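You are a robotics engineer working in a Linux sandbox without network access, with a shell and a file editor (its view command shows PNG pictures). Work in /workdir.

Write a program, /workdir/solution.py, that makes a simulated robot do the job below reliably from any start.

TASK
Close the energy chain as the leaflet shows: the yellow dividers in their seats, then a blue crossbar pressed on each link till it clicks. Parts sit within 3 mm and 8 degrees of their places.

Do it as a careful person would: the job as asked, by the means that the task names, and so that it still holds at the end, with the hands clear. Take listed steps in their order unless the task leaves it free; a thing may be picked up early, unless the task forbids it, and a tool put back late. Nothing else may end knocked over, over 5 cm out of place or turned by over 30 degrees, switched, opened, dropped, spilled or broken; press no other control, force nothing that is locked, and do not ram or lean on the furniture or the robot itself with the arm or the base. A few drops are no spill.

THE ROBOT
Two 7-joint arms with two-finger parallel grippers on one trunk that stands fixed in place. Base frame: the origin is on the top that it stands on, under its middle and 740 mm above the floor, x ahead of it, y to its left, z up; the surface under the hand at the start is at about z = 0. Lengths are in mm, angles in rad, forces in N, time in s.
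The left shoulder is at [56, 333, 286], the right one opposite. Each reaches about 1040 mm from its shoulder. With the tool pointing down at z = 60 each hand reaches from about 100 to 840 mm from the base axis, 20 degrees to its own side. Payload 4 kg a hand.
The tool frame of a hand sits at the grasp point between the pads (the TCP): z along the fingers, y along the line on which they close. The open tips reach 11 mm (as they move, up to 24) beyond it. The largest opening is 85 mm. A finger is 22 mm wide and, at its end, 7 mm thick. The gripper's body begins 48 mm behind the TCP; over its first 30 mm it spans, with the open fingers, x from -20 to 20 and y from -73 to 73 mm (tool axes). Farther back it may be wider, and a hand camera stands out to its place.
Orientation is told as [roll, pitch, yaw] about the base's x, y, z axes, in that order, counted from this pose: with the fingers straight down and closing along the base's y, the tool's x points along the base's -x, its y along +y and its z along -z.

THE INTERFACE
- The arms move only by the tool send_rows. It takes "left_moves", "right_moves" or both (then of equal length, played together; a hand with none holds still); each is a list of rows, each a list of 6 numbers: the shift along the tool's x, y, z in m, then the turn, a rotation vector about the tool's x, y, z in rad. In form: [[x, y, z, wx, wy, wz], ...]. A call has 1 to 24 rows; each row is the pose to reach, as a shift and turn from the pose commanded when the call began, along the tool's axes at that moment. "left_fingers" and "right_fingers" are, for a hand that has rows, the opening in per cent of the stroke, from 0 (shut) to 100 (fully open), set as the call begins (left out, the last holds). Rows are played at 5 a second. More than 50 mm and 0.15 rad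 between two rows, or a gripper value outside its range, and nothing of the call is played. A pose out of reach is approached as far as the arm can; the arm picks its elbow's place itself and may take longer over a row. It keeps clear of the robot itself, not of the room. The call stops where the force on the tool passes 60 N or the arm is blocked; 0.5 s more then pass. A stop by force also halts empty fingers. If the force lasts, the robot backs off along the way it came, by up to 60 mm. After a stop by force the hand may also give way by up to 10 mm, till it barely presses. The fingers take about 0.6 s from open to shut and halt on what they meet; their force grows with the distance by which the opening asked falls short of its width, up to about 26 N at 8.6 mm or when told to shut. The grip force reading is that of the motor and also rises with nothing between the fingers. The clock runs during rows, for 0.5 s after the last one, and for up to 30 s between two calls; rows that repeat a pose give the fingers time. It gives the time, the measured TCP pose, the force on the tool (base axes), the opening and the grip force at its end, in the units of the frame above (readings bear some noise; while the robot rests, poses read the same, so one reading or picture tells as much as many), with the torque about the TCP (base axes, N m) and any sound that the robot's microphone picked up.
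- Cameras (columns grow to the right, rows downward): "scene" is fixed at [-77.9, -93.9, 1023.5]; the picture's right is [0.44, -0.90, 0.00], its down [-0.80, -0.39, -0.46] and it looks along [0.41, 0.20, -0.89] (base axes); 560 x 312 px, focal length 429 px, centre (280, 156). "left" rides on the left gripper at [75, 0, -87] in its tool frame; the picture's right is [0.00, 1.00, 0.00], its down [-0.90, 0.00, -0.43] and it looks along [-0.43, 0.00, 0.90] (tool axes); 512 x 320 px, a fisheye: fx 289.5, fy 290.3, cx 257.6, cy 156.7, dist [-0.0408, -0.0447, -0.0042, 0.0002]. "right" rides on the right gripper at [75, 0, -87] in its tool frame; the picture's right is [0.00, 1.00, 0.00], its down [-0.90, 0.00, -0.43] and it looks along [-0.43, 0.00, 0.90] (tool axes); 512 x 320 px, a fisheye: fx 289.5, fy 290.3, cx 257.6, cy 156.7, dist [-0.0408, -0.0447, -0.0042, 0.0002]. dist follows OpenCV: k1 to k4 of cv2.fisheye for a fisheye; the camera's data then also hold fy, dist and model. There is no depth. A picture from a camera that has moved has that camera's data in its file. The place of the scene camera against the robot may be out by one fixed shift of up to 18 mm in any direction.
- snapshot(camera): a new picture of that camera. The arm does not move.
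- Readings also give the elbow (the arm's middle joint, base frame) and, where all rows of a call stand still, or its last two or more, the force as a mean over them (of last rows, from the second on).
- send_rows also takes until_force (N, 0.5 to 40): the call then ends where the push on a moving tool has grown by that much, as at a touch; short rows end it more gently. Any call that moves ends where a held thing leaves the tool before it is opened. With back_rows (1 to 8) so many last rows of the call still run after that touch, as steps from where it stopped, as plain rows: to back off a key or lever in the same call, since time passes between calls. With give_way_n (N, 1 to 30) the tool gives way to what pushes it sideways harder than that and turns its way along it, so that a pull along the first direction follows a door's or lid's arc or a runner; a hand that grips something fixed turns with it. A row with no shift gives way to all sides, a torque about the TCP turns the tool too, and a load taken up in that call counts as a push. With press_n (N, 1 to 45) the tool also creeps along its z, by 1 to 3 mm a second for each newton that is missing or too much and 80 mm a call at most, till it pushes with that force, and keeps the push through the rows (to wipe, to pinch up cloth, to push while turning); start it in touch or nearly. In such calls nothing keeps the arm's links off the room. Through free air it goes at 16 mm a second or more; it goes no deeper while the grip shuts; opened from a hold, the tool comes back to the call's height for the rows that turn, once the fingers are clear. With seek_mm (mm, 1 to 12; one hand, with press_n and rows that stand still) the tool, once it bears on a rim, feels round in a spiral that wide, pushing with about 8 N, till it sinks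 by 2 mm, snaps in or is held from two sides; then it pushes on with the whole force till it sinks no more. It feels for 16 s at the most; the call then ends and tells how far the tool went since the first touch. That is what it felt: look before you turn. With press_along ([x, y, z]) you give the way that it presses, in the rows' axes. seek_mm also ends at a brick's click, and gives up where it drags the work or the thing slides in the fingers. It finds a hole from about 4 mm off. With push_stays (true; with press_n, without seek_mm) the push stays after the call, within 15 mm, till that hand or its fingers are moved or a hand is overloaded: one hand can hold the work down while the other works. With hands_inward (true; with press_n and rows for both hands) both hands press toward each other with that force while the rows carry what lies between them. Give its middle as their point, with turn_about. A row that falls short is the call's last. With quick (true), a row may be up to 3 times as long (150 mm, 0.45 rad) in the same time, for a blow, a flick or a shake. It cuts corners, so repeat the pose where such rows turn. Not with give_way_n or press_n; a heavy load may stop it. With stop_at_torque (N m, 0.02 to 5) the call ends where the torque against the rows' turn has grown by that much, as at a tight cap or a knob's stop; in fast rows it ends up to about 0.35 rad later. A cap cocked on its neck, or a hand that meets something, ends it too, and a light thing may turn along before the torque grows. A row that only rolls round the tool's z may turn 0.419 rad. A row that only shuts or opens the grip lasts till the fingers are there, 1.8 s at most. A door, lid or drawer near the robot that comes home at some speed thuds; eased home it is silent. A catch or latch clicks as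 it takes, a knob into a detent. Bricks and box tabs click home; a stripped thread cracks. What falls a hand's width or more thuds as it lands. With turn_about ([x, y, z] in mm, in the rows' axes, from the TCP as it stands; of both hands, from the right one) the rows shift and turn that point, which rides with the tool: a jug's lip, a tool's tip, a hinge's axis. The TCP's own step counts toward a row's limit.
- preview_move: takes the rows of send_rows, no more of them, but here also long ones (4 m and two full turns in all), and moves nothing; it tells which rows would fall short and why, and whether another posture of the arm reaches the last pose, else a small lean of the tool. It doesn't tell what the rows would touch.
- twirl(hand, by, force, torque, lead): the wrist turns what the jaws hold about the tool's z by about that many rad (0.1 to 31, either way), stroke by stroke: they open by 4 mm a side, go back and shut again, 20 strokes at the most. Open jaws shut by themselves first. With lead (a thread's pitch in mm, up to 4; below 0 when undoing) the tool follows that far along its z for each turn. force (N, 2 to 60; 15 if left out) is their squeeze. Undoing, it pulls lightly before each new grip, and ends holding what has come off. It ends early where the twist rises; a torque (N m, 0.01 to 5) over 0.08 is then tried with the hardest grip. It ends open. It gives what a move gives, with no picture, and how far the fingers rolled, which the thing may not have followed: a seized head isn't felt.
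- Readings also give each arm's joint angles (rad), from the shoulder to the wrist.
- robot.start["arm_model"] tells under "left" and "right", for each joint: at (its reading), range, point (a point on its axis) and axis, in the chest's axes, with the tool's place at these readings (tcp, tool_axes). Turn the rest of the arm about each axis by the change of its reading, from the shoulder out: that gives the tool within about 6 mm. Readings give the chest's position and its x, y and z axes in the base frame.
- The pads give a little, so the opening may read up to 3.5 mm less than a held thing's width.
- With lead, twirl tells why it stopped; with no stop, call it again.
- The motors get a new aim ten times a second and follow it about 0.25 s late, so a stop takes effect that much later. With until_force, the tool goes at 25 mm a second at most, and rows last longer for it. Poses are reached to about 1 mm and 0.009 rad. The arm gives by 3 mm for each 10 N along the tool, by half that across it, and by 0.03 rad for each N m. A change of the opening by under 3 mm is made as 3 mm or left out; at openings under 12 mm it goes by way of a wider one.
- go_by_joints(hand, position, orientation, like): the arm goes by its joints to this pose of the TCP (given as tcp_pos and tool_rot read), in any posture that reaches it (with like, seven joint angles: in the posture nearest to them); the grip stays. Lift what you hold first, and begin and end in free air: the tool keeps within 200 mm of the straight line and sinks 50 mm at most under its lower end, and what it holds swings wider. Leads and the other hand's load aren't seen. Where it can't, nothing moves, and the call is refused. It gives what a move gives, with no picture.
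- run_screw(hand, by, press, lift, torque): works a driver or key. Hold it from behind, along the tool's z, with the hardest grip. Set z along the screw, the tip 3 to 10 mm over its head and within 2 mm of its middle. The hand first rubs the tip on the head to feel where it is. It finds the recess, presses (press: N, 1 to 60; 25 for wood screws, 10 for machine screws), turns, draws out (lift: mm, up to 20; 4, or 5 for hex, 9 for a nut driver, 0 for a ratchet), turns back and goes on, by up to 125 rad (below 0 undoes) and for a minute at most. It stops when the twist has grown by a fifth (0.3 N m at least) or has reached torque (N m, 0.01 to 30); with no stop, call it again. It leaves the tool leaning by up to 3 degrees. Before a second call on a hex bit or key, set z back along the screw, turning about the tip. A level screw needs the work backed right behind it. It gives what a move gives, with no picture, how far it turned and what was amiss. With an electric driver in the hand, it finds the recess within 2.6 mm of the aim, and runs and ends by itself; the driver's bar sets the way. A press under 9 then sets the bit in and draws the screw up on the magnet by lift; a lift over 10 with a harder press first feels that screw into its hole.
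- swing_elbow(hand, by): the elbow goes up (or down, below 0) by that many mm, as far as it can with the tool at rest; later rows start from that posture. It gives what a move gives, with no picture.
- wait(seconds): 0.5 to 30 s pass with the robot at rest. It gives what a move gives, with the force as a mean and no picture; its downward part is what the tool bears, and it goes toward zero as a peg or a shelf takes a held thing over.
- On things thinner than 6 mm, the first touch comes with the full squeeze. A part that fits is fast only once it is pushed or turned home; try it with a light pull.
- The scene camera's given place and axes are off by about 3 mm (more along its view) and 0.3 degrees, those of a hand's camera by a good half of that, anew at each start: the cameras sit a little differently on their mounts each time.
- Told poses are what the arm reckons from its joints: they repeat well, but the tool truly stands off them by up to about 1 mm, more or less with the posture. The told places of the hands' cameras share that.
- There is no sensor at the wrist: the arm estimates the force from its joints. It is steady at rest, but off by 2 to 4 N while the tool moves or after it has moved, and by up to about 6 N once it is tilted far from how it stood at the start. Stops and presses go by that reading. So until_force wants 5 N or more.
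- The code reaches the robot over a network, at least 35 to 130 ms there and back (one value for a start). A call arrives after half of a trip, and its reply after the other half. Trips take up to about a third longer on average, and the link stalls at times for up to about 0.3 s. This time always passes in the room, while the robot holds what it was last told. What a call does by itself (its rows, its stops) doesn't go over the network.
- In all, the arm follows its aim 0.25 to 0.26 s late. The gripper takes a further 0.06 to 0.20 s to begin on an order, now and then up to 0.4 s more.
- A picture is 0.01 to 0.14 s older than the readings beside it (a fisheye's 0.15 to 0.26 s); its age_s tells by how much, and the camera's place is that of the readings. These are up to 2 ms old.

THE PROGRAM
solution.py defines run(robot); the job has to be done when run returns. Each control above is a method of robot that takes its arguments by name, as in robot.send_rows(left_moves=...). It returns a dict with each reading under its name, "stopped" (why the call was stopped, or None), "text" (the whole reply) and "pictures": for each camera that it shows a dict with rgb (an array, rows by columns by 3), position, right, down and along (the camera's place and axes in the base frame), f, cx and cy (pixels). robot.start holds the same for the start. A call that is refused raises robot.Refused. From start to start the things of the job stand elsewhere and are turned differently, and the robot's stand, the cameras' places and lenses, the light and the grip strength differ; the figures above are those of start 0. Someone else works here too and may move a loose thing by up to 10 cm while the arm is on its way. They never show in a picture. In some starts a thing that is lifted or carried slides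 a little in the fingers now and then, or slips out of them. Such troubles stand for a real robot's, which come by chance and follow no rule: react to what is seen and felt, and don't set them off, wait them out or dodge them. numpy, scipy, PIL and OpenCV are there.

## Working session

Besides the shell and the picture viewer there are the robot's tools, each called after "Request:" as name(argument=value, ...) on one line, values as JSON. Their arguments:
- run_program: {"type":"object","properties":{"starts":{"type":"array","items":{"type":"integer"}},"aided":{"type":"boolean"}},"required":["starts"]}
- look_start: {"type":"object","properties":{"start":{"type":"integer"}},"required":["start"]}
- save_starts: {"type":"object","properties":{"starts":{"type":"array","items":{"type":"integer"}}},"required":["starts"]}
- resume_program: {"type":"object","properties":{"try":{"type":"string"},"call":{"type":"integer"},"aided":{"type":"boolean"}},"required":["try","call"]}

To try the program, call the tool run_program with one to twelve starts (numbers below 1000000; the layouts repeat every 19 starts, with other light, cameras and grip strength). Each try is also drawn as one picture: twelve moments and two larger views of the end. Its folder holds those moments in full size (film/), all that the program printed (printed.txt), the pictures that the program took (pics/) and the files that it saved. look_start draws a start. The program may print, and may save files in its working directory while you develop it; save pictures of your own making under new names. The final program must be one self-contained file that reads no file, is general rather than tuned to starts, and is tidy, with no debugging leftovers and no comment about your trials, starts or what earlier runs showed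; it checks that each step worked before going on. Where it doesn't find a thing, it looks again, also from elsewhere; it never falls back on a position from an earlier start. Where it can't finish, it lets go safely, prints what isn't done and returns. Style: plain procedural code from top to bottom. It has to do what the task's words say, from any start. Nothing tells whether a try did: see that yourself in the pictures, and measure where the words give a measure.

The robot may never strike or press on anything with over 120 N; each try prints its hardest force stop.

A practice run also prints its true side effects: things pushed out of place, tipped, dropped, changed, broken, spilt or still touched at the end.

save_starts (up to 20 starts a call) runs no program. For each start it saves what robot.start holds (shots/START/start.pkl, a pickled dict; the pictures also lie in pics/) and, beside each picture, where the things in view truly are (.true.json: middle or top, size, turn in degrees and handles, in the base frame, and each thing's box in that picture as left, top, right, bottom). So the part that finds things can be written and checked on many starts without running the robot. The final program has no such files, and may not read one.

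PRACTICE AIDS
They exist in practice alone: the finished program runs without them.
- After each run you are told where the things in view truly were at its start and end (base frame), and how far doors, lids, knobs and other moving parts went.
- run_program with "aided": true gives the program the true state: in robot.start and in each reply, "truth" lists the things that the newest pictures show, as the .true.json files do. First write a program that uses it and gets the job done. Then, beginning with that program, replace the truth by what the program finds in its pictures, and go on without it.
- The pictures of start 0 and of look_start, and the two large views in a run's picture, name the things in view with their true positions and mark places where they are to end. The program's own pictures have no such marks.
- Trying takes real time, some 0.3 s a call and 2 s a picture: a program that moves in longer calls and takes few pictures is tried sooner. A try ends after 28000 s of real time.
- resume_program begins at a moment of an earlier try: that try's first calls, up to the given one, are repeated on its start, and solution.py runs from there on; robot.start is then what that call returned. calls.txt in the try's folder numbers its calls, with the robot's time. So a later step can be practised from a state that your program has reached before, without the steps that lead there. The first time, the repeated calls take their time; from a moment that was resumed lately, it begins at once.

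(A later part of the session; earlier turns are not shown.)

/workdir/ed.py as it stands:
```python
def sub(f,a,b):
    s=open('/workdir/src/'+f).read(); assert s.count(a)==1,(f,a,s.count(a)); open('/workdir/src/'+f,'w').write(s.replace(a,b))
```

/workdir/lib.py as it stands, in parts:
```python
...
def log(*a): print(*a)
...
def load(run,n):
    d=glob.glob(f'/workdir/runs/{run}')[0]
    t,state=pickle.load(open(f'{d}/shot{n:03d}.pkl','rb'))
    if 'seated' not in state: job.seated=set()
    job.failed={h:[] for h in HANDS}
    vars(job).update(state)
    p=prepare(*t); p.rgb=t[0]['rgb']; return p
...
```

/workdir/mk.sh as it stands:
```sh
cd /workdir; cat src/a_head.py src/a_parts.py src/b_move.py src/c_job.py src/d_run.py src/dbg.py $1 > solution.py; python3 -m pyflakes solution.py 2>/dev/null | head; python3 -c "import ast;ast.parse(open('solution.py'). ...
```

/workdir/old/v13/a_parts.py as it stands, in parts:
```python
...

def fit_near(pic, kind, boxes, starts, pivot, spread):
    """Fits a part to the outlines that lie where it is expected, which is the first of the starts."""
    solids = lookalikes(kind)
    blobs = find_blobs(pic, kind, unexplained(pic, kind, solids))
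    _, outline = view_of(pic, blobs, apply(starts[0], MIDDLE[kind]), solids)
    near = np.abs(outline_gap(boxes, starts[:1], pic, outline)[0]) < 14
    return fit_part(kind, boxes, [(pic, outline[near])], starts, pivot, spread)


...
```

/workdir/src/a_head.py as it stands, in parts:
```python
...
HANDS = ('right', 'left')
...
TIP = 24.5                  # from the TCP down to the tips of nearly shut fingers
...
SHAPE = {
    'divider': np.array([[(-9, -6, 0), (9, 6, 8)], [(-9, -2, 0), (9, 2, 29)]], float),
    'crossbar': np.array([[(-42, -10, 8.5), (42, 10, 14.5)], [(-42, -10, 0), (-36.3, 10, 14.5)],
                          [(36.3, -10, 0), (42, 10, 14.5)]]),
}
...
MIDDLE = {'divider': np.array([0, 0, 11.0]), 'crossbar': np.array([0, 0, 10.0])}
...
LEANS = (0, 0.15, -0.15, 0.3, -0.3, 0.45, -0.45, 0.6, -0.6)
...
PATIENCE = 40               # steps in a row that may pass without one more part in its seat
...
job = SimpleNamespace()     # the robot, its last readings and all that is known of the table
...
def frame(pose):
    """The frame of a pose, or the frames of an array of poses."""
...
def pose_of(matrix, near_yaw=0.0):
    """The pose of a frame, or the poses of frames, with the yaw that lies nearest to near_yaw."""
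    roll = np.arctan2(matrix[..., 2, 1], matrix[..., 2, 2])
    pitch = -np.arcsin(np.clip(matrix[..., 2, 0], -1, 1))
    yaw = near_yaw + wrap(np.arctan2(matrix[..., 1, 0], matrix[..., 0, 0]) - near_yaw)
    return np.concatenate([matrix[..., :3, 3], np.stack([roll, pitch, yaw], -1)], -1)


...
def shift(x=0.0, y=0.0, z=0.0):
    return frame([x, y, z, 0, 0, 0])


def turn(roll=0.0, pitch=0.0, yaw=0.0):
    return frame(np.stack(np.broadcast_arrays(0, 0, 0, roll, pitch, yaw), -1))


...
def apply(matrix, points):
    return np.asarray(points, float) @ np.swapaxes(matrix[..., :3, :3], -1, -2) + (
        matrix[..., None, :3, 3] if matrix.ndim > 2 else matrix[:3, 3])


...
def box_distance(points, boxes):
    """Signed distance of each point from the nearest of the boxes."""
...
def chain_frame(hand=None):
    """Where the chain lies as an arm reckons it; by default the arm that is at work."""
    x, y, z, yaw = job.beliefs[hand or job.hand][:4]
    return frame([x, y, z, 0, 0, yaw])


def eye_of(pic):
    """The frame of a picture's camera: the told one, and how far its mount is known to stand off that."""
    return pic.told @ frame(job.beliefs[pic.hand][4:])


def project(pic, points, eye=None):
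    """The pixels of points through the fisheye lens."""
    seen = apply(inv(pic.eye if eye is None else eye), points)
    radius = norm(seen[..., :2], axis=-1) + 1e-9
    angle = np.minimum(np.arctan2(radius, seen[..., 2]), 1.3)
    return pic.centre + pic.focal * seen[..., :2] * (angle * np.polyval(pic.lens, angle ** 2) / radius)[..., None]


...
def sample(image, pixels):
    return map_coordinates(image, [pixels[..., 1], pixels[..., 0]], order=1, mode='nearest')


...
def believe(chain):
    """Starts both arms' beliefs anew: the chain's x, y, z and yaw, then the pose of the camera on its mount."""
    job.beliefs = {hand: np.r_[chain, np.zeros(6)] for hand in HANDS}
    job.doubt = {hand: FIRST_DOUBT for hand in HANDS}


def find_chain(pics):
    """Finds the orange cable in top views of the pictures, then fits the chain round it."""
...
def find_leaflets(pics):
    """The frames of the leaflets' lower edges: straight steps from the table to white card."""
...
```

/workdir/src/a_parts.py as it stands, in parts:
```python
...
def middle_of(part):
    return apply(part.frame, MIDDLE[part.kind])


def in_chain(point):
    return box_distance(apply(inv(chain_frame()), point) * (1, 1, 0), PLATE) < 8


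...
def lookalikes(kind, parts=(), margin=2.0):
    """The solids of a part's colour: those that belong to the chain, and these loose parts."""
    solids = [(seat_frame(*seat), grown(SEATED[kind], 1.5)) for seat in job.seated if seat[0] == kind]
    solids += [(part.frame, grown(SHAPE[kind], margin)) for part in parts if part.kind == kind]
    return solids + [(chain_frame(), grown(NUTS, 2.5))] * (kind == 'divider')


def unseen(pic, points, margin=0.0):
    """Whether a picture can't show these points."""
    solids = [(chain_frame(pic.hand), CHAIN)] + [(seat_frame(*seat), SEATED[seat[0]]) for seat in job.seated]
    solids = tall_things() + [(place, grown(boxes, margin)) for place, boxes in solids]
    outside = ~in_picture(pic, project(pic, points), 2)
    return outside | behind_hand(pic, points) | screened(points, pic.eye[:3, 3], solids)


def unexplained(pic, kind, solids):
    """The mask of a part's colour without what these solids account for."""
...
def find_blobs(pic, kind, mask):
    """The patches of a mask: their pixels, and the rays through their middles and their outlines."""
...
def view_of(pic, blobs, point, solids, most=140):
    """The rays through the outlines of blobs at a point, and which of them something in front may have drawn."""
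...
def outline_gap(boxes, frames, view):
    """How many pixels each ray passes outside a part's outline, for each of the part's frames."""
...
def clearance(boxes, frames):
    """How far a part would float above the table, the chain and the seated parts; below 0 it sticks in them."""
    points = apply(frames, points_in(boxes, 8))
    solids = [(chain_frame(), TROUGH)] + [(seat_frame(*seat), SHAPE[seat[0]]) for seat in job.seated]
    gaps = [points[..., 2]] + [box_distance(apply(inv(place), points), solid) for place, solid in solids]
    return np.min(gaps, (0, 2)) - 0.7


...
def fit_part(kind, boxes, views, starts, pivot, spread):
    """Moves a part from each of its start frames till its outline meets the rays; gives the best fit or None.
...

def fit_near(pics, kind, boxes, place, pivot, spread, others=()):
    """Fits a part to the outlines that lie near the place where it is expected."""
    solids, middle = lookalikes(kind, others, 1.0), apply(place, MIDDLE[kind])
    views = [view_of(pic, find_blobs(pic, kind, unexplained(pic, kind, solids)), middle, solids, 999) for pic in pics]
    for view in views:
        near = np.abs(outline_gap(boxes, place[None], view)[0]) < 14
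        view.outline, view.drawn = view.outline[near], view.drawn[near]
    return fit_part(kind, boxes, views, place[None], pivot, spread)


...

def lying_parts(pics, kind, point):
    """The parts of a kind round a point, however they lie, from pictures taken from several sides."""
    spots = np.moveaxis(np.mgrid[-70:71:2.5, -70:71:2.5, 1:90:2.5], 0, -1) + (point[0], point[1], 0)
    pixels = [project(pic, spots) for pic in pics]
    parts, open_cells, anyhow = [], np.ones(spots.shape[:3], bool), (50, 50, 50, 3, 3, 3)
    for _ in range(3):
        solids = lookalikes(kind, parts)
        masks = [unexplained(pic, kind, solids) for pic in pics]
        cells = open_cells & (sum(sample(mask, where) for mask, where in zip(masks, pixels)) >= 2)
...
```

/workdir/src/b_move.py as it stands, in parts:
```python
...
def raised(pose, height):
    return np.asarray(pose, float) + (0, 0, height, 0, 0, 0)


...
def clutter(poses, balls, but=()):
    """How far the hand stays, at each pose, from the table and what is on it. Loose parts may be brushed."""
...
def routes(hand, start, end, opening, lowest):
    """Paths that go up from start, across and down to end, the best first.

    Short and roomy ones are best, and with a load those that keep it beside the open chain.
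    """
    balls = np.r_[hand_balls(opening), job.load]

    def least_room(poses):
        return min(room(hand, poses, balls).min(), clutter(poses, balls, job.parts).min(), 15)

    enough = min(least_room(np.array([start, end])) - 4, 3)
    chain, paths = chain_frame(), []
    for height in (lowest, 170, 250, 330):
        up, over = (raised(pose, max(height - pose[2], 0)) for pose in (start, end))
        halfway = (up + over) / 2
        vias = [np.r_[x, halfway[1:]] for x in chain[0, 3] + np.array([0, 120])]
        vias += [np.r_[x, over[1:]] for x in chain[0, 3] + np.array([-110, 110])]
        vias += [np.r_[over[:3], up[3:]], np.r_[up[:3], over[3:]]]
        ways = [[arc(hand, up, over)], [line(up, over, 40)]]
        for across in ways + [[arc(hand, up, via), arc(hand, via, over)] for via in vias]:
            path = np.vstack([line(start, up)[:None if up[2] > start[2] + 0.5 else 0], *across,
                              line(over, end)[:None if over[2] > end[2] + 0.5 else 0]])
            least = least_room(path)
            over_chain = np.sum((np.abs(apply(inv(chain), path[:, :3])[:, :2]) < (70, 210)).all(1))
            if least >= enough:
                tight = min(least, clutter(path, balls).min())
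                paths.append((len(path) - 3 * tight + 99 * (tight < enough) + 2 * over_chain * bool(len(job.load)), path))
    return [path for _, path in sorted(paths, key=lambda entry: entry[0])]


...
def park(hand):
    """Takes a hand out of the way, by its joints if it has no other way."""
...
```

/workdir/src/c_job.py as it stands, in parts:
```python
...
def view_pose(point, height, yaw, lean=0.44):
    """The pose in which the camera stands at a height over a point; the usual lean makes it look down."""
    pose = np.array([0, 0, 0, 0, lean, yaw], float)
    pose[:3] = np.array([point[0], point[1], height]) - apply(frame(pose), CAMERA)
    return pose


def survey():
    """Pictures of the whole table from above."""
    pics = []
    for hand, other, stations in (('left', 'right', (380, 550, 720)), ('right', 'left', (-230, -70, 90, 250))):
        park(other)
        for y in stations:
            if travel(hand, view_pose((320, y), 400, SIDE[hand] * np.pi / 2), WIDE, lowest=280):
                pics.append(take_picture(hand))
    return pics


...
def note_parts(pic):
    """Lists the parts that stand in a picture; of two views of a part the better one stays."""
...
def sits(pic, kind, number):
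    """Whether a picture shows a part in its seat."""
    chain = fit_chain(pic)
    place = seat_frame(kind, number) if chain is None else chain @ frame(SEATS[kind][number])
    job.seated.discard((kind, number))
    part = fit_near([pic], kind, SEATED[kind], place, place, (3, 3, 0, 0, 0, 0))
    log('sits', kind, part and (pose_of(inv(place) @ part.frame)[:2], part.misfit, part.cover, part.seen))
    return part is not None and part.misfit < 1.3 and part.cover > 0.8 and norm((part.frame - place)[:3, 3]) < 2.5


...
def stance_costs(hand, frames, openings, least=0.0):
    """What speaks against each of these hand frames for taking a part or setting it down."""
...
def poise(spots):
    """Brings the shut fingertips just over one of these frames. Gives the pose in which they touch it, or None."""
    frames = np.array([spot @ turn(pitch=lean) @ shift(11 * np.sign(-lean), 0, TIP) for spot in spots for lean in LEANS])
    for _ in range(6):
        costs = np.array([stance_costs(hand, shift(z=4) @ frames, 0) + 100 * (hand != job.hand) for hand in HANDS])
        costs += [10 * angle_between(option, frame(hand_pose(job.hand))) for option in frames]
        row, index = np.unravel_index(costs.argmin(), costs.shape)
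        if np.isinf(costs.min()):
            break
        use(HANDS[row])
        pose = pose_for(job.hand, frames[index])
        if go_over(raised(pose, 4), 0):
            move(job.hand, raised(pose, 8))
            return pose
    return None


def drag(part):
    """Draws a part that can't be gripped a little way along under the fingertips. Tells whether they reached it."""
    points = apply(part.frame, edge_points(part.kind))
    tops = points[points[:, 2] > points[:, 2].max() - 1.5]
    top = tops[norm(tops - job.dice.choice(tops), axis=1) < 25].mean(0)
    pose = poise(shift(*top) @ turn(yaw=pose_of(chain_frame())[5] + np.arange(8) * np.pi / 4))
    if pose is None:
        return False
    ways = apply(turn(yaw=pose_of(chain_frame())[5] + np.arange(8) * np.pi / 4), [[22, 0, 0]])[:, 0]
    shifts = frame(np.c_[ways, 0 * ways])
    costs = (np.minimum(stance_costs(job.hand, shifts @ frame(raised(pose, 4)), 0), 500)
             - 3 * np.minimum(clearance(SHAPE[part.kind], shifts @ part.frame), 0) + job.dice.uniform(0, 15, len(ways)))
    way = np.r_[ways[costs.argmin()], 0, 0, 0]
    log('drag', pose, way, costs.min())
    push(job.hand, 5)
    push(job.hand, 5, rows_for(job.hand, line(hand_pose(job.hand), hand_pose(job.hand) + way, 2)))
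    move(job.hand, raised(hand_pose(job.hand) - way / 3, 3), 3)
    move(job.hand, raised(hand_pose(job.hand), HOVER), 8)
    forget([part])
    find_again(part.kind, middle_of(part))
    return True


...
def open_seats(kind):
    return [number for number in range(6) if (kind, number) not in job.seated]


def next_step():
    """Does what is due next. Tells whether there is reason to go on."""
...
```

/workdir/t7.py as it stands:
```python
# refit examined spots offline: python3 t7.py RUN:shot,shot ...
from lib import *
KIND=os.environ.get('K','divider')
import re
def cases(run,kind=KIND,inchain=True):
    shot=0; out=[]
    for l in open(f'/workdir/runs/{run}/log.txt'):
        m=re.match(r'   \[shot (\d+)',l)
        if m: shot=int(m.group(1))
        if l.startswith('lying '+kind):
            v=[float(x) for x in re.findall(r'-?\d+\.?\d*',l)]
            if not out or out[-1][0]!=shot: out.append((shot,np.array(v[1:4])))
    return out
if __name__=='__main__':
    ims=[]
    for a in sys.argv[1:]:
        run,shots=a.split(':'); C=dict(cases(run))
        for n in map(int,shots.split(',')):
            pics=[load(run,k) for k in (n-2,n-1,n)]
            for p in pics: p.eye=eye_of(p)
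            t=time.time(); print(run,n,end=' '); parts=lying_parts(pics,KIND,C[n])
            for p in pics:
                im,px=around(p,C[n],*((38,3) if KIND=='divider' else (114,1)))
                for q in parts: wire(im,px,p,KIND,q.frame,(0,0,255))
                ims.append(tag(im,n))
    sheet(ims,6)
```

View /workdir/v/a.png

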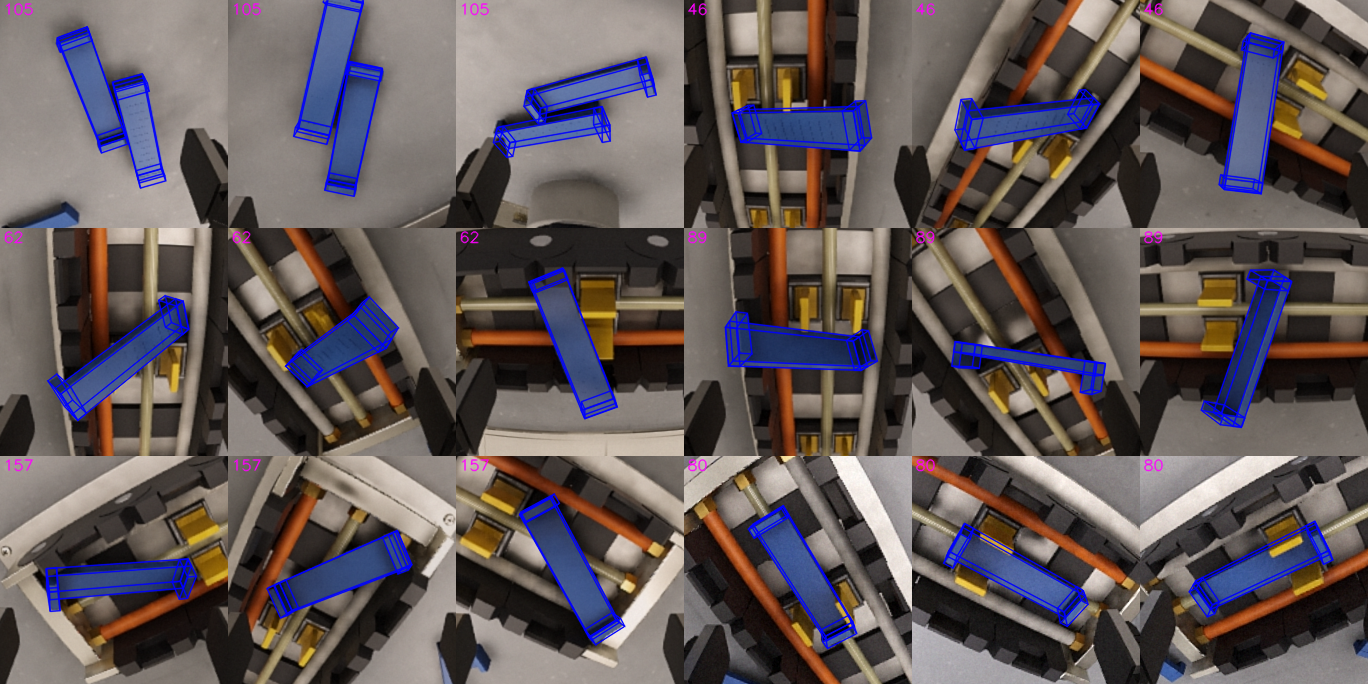

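```bash
cd /workdir && python3 - <<'E'
import sys; sys.path.insert(0,'/workdir')
from ed import sub
s=open('/workdir/src/a_parts.py').read()
s=s[:s.index('def lying_parts')]+'''def fit_lump(pics, kind, spots, cells, others):
    """Fits a part to the largest lump of cells whose colour other parts don't explain. Gives the lump too."""
    solids = lookalikes(kind, others)
    masks = [unexplained(pic, kind, solids) for pic in pics]
    cells = cells.copy()
    cells[cells] = sum(sample(mask, project(pic, spots[cells])) for pic, mask in zip(pics, masks)) >= 2
    lumps, _ = label(cells, np.ones((3, 3, 3)))
    sizes = np.bincount(lumps[cells], minlength=1)
    if sizes.max() < 25:
        return None, cells
    lump = lumps == sizes.argmax()
    points, middle, views = spots[lump], spots[lump].mean(0), []
    for pic, mask in zip(pics, masks):
        blobs = [blob for blob in find_blobs(pic, kind, mask) if sample(blob.mask, project(pic, points)).any()]
        views.append(view_of(pic, blobs, middle, solids))
    turns = job.dice.uniform(-np.pi, np.pi, (700, 3)) * (1, 0.5, 1)
    starts = frame(np.c_[0.4 * middle + 0.6 * job.dice.choice(points, len(turns)), turns]) @ shift(*-MIDDLE[kind])
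    part = fit_part(kind, SHAPE[kind], views, starts, shift(*middle), (50, 50, 50, 3, 3, 3))
    log('lying', kind, sizes.max(), middle, part and (pose_of(part.frame), part.misfit, part.cover, part.seen))
    return part if part and part.misfit < 1.8 and part.cover > 0.8 and part.seen > 0.25 else None, lump


def lying_parts(pics, kind, point):
    """The parts of a kind round a point, however they lie, from pictures taken from several sides."""
    spots = np.moveaxis(np.mgrid[-70:71:2.5, -70:71:2.5, 1:90:2.5], 0, -1) + (point[0], point[1], 0)
    coloured = [sample(pic.masks[kind], project(pic, spots)) for pic in pics]
    parts, cells = [], sum(coloured) >= 2
    for pic, shows in zip(pics, coloured):
        cells[cells] = shows[cells] | unseen(pic, spots[cells])
    for _ in range(3):
        part, lump = fit_lump(pics, kind, spots, cells, parts)
        if part is None:
            cells &= ~lump
        else:
            parts.append(part)
    for _ in range(len(parts)):
        part = parts.pop(0)
        if parts and part.misfit > 0.6:
            near = box_distance(apply(inv(part.frame), spots), SHAPE[kind]) < 8
            part = fit_lump(pics, kind, spots, cells & near, parts)[0] or part
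        parts.append(part)
    return [part for part in parts if part.misfit < 1.1 + 0.3 * in_chain(middle_of(part))]
'''
open('/workdir/src/a_parts.py','w').write(s)
sub('a_parts.py','''def fit_near(pics, kind, boxes, place, pivot, spread, others=()):
    """Fits a part to the outlines that lie near the place where it is expected."""
    solids, middle = lookalikes(kind, others, 1.0), apply(place, MIDDLE[kind])
    views = [view_of(pic, find_blobs(pic, kind, unexplained(pic, kind, solids)), middle, solids, 999) for pic in pics]
    for view in views:
        near = np.abs(outline_gap(boxes, place[None], view)[0]) < 14
        view.outline, view.drawn = view.outline[near], view.drawn[near]
    return fit_part(kind, boxes, views, place[None], pivot, spread)
''','''def fit_near(pic, kind, boxes, place, pivot, spread, others=()):
    """Fits a part to the outlines that lie near the place where it is expected."""
    solids = lookalikes(kind, others)
    view = view_of(pic, find_blobs(pic, kind, unexplained(pic, kind, solids)), apply(place, MIDDLE[kind]), solids, 999)
    near = np.abs(outline_gap(boxes, place[None], view)[0]) < 14
    view.outline, view.drawn = view.outline[near], view.drawn[near]
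    return fit_part(kind, boxes, [view], place[None], pivot, spread)
''')
s=open('/workdir/src/c_job.py').read()
s=s.replace('fit_near([pic], kind','fit_near(pic, kind')
open('/workdir/src/c_job.py','w').write(s)
E
K=crossbar python3 t7.py 017_start17:105,166,177 017_start18:80 | cut -c1-180; python3 t7.py 014_start0:29,36 014_start1:61,147 | cut -c1-180; grep -h "^lying divider" runs/01[3-7]*/log.txt | grep -E "\[3[0-9][0-9]\.[0-9 ]* -[23][0-9][0-9]" | cut -c1-150 | head
```

```text
017_start17 105 lying crossbar 5265 [135.01  72.94  13.39] (array([119.9 ,  77.64,  18.97,  -2.7 ,  -0.  ,   2.37]), 1.173512586586978, 0.9245585874799358, 0.9028985507246376)
lying crossbar 2498 [156.52  68.35  14.88] (array([158.57,  65.15,  13.96,   3.06,  -0.01,   2.42]), 0.3801705046733361, 1.0, 1.0)
lying crossbar 2083 [113.5   76.59   9.95] (array([114.61,  76.82,  -0.34,  -0.04,   0.  ,   2.37]), 0.2816721220877579, 0.9966329966329966, 0.8608695652173913)
017_start17 166 lying crossbar 1597 [193.12 156.48   7.32] (array([193.65, 155.56,  13.37,   3.14,  -0.  ,  -1.57]), 0.7144796423625621, 0.9942028985507246, 1.0)
lying crossbar 1473 [134.61 205.3   13.85] (array([136.4 , 213.97,   0.09,  -0.  ,   0.  ,   1.11]), 0.35967535024425523, 0.9967320261437909, 0.8869565217391304)
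lying crossbar 562 [132.01  91.39  19.19] (array([148.62,  63.48,   7.18,   0.6 ,  -0.32,   2.51]), 1.9046115369396648, 0.9681050656660413, 0.7724637681159421)
lying crossbar 1425 [193.28 156.29   6.32] (array([193.43, 155.56,  13.33,  -3.13,  -0.  ,  -1.57]), 0.7142920075516201, 0.9942028985507246, 1.0)
017_start17 177 lying crossbar 1353 [221.45 248.04   6.59] (array([223.85, 246.82,  14.42,   3.05,   0.  ,  -1.57]), 0.9874681040197842, 0.9594202898550724, 1.0)
lying crossbar 283 [154.89 240.85  11.37] (array([136.31, 213.81,   0.47,   0.01,  -0.  ,  -2.04]), 0.4834403125043569, 0.9962476547842402, 0.7724637681159421)
lying crossbar 1347 [221.45 247.92   6.53] (array([223.71, 246.75,  14.44,  -3.06,   0.  ,   1.57]), 0.9995871663758166, 0.9608695652173913, 1.0)
017_start18 80 lying crossbar 3773 [310.93  46.18  19.65] (array([307.88,  49.29,  35.65,   3.05,  -0.02,   1.56]), 0.8820239949004155, 0.9668411867364747, 0.8304347826086956)
014_start0 29 lying divider 364 [324.68  54.7   17.33] (array([325.13,  54.66,   5.65,   0.01,  -0.  ,   1.61]), 0.5724866205060669, 0.961864406779661, 0.9365079365079365)
014_start0 36 lying divider 520 [296.33 158.39  19.49] (array([304.31, 158.65,  15.62,   0.  ,  -0.85,  -0.02]), 0.43711407195289004, 1.0, 0.9007936507936508)
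014_start1 61 lying divider 436 [324.88  -5.6   15.87] (array([324.44,  -7.23,   4.91,  -0.04,  -0.01,  -1.09]), 0.7394611370128502, 0.9828326180257511, 0.9246031746031746)
014_start1 147 lying divider 97 [288.88 293.    36.28] (array([296.16, 294.82,  13.08,  -0.26,  -0.03,   1.56]), 0.18298950166732972, 1.0, 0.32142857142857145)
```

```bash
cd /workdir && python3 - <<'E'
from t7 import *
import glob
for d in sorted(glob.glob('runs/01[2-7]_start*')):
    run=d.split('/')[1]
    for n,c in cases(run):
        try: pics=[load(run,k) for k in (n-2,n-1,n)] if c[1]<-150 else None
        except Exception as e: continue
        if pics and apply(inv(chain_frame()),c)[1]<-380:
            for p in pics: p.eye=eye_of(p)
            job.dice=np.random.default_rng(0)
            print(run,n,len(lying_parts(pics,'divider',c)))
E
```

```text
lying divider 254 [ 433.88 -309.36   11.87] (array([ 432.39, -313.78,    1.9 ,    0.01,   -0.34,   -1.82]), 1.681838617175852, 0.8293650793650794, 1.0)
012_start0 107 0
lying divider 263 [ 434.17 -309.23   12.24] (array([ 434.02, -313.13,    1.2 ,   -0.04,   -0.2 ,   -1.48]), 1.7108404846225878, 0.8412698412698413, 1.0)
012_start0 113 0
lying divider 258 [ 433.83 -259.49   11.35] (array([ 437.88, -254.62,    9.84,   -2.04,    1.48,    1.92]), 1.6019299547765327, 0.8015873015873016, 1.0)
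012_start1 137 0
lying divider 264 [ 434.34 -258.82   11.85] (array([ 432.38, -264.76,   14.85,   -2.3 ,    1.47,   -1.08]), 1.6160114729458162, 0.7698412698412699, 1.0)
012_start1 143 0
lying divider 260 [ 434.43 -161.25   12.41] (array([ 432.47, -161.95,    1.9 ,   -0.08,   -0.19,   -2.38]), 1.7806656295958652, 0.8055555555555556, 1.0)
013_start11 85 0
lying divider 268 [ 434.28 -161.1    12.42] (array([ 432.18, -160.8 ,    2.13,   -0.07,   -0.18,   -2.95]), 1.817084128156059, 0.8055555555555556, 1.0)
013_start11 91 0
lying divider 284 [ 385.63 -309.93   12.94] (array([ 384.49, -307.58,    1.66,    0.15,    0.22,   -0.75]), 1.640020217471511, 0.8253968253968254, 1.0)
016_start15 163 0
lying divider 280 [ 385.87 -309.57   12.8 ] (array([ 384.79, -307.46,    1.5 ,    0.14,    0.14,   -0.74]), 1.7293587739317609, 0.8095238095238095, 1.0)
016_start15 169 0
```

```bash
cd /workdir && grep -h "snap" runs/015_start1[34]/log.txt runs/017_start18/log.txt | cut -c1-260 | head -8; for r in runs/01[3-7]_start*; do echo $r $(grep -c "snap" $r/log.txt) $(grep -c "^pressed" $r/log.txt); done; awk '/shot 39\]/,/shot 42\]/' runs/015_start13/log.txt | cut -c1-220 | tail -22
```

```text
   #200 send r t=280.8 n=6 {'press_n': 30} [202.7 242.5  75.1] [0.0, 0.14, -0.0] F [ -3.6 -12.5  30.3] w 0.0 24.7  ['heard: snap']
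   #236 send l t=338.0 n=6 {'press_n': 30} [206.8 185.5  75.9] [0.0, -0.3, 3.14] F [-3.5 -2.  31. ] w 0.0 24.6  ['heard: snap']
   #256 send l t=361.6 n=6 {'press_n': 30} [208.8 130.7  73.6] [0.0, 0.0, 3.14] F [-3.   2.2 31.3] w 0.0 24.8  ['heard: snap']
   #278 send l t=394.3 n=6 {'press_n': 30} [209.3  77.2  73.8] [0.0, 0.0, 3.14] F [-1.4  4.2 30. ] w 0.0 24.7  ['heard: snap']
   #298 send l t=423.0 n=6 {'press_n': 30} [210.3  21.7  73.7] [0.0, 0.0, -3.14] F [-2.4  7.  31.8] w 0.0 24.3  ['heard: snap']
   #319 send l t=453.1 n=6 {'press_n': 30} [209.6 -33.9  73.9] [0.0, -0.0, 0.01] F [-2.6  6.7 31.6] w 0.0 24.4  ['heard: snap']
   #186 send l t=248.4 n=6 {'press_n': 30} [311.7 294.5  74.5] [-0.0, 0.01, -3.14] F [ 1.1  1.2 28.4] w 0.0 20.9  ['heard: snap']
   #206 send l t=271.9 n=6 {'press_n': 30} [311.7 239.5  74.3] [-0.01, 0.0, 3.14] F [-1.2  1.7 29.6] w 0.0 21.1  ['heard: snap']
runs/013_start10 0 1
runs/013_start11 0 5
runs/013_start12 6 12
runs/013_start6 6 12
runs/013_start7 6 12
runs/013_start8 6 12
runs/014_start0 0 0
runs/014_start1 0 0
runs/015_start13 6 6
runs/015_start14 6 6
runs/016_start15 0 0
runs/016_start16 6 6
runs/017_start17 1 1
runs/017_start18 6 6
grip crossbar [302.99  94.85  -0.29   0.    -0.     1.66] right [31.89 -0.    0.3  -1.48] 0.0 (20., 26., 10.) 30.37
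   #181 send r t=257.5 n=20 {'fingers': 31} [304.4  88.1  94. ] [0.0, 0.3, -1.48] F [-0.7  1.4 -0.5] w 25.5 0.0  
   #182 send r t=258.5 n=2 {'fingers': 31} [302.7  87.4  76.6] [0.0, 0.3, -1.48] F [0.4 2.3 0.6] w 25.5 0.0  
   [shot 40] right call 183 cpu 16.08
close look crossbar False [[([ 1.95,  0.2 , -0.25,  0.  ,  0.  ,  0.  ]), 0.15, 1.0, 1.0]]
   #184 send r t=259.6 n=2  [306.2  88.   57.1] [0.0, 0.3, -1.48] F [0.9 0.7 0.8] w 25.5 0.1  
   #185 send r t=261.4 n=5 {'l_force': 8} [305.8  87.7  31.8] [0.0, 0.3, -1.48] F [-0.1 -0.2  1. ] w 25.5 0.0  
   #186 send r t=262.9 n=3 {'fingers': 0} [305.8  87.7  31.9] [0.0, 0.3, -1.48] F [-0.2 -0.1  1.3] w 19.9 34.8  
closed 19.9 [-0.11 -0.15 -0.2 ]
   #187 send r t=264.3 n=4  [305.5  88.1  76.7] [-0.01, 0.3, -1.48] F [ 0.5  1.1 -1.6] w 19.9 35.0  
place True [210.36 242.23  34.97   0.    -0.    -3.14] 9.18
   #189 send r t=268.9 n=18  [217.6 242.  112.4] [0.0, 0.3, 0.0] F [ 0.4  0.8 -0.6] w 19.9 34.4  
   #190 send r t=270.0 n=3  [217.6 242.3  87. ] [0.0, 0.3, 0.0] F [ 0.4  0.8 -0.3] w 19.9 34.5  
   [shot 41] right call 191 cpu 16.36
in hand crossbar [([ 0.65, -0.54, -0.11, -0.  , -0.02,  0.  ]), 0.22, 1.0, 0.85]
   #192 send r t=271.2 n=2  [217.9 242.9  84.1] [-0.01, 0.32, -0.0] F [ 1.4  1.  -1.2] w 19.9 35.1  
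   #193 send r t=273.4 n=8 {'l_force': 8} [218.1 242.8  68.2] [-0.0, 0.32, 0.01] F [0.1 0.5 1.9] w 19.9 34.2 STOP ['stopped in row 8 (right hand): touch']
short 0.69 [0.39 0.27]
release crossbar [218.1  242.8   68.2   -0.     0.32   0.  ] 19.9
   #194 send r t=274.8 n=3 {'fingers': 34} [218.1 242.8  68.2] [-0.0, 0.32, 0.01] F [0.4 0.6 0.7] w 28.8 0.1  
   #195 send r t=276.3 n=5  [218.4 242.9 113.3] [-0.0, 0.32, 0.01] F [ 0.7 -1.2 -0.2] w 28.8 0.1  
   [shot 42] right call 196 cpu 16.47
```

```bash
cd /workdir && cat > src/d_run.py <<'E'


def run(robot):
    job.robot, job.now, job.hand, job.dice = robot, robot.start, 'right', np.random.default_rng(0)
    job.calibrated, job.failed, job.load = set(), {hand: [] for hand in HANDS}, np.zeros((0, 4))
    job.leaflets, job.parts, job.seated = [], [], set()
    job.pressed, job.clicks, job.disturbed = {}, 0, True

    for x in (320, 260, 380):
        believe((x, 0, 0, 0))
        pics = survey(x)
        if find_chain(pics):
            break
    else:
        print('Not done: the chain was not found, so no part was set.')
        return
    job.leaflets = find_leaflets(pics)
    for pic in pics:
        pic.eye = eye_of(pic)
        note_parts(pic)
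    log('chain', job.beliefs, [pose_of(l)[[0, 1, 5]] for l in job.leaflets])
    log(*['\n%s %s m%.2f c%.2f' % (p.kind, pose_of(p.frame)[[0, 1, 5]], p.misfit, p.cover) for p in job.parts])

    most, idle = 0, 0
    while idle < PATIENCE and next_step():
        idle = 0 if len(job.seated) > most else idle + 1
        most = max(most, len(job.seated))
    park(job.hand)

    undone = [f'a divider of link {number // 2 * 2 + 1} is not in its seat' for number in open_seats('divider')]
    undone += [f'link {number + 1} has no crossbar clicked on' for number in range(6) if not job.pressed.get(number)]
    print('Not done: ' + '; '.join(undone) if undone else 'Done: six dividers seated, six crossbars clicked on.')
E
python3 - <<'E'
import sys; sys.path.insert(0,'/workdir')
from ed import sub
sub('c_job.py','''def survey():
    """Pictures of the whole table from above."""''','''def survey(x):
    """Pictures of the whole table, taken from above along a line across it."""''')
sub('c_job.py',"view_pose((320, y), 400","view_pose((x, y), 400")
sub('c_job.py',"    frames = np.array([spot @ turn(pitch=lean) @ shift(11 * np.sign(-lean), 0, TIP) for spot in spots for lean in LEANS])\n",
"    stances = [turn(pitch=lean) @ shift(11 * np.sign(-lean), 0, TIP) for lean in LEANS]\n    frames = np.array([spot @ stance for spot in spots for stance in stances])\n")
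sub('c_job.py','''    costs = (np.minimum(stance_costs(job.hand, shifts @ frame(raised(pose, 4)), 0), 500)
             - 3 * np.minimum(clearance(SHAPE[part.kind], shifts @ part.frame), 0) + job.dice.uniform(0, 15, len(ways)))
''','''    costs = np.minimum(stance_costs(job.hand, shifts @ frame(raised(pose, 4)), 0), 500)
    costs += job.dice.uniform(0, 15, len(ways)) - 3 * np.minimum(clearance(SHAPE[part.kind], shifts @ part.frame), 0)
''')
sub('b_move.py','''                tight = min(least, clutter(path, balls).min())
                paths.append((len(path) - 3 * tight + 99 * (tight < enough) + 2 * over_chain * bool(len(job.load)), path))
''','''                least = min(least, clutter(path, balls).min())
                paths.append((len(path) - 3 * least + 99 * (least < enough) + 2 * over_chain * loaded, path))
''')
sub('b_move.py',"    chain, paths = chain_frame(), []\n","    chain, loaded, paths = chain_frame(), len(job.load) > 0, []\n")
E
cat > final.sh <<'E'
#!/bin/sh
cd /workdir; cat src/a_head.py src/a_parts.py src/b_move.py src/c_job.py src/d_run.py | grep -v "^ *log(" > ${1:-solution.py}
E
sh final.sh /tmp/f.py; awk 'length>120{print FILENAME": "FNR": "length}' /tmp/f.py; python3 -m pyflakes /tmp/f.py 2>&1 | head; python3 -c "import ast;ast.parse(open('/tmp/f.py').read())"; wc -l /tmp/f.py; sh mk.sh; mkdir -p old/v18; cp src/*.py old/v18
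```

```text
python3.13: No module named pyflakes
1503 /tmp/f.py
```

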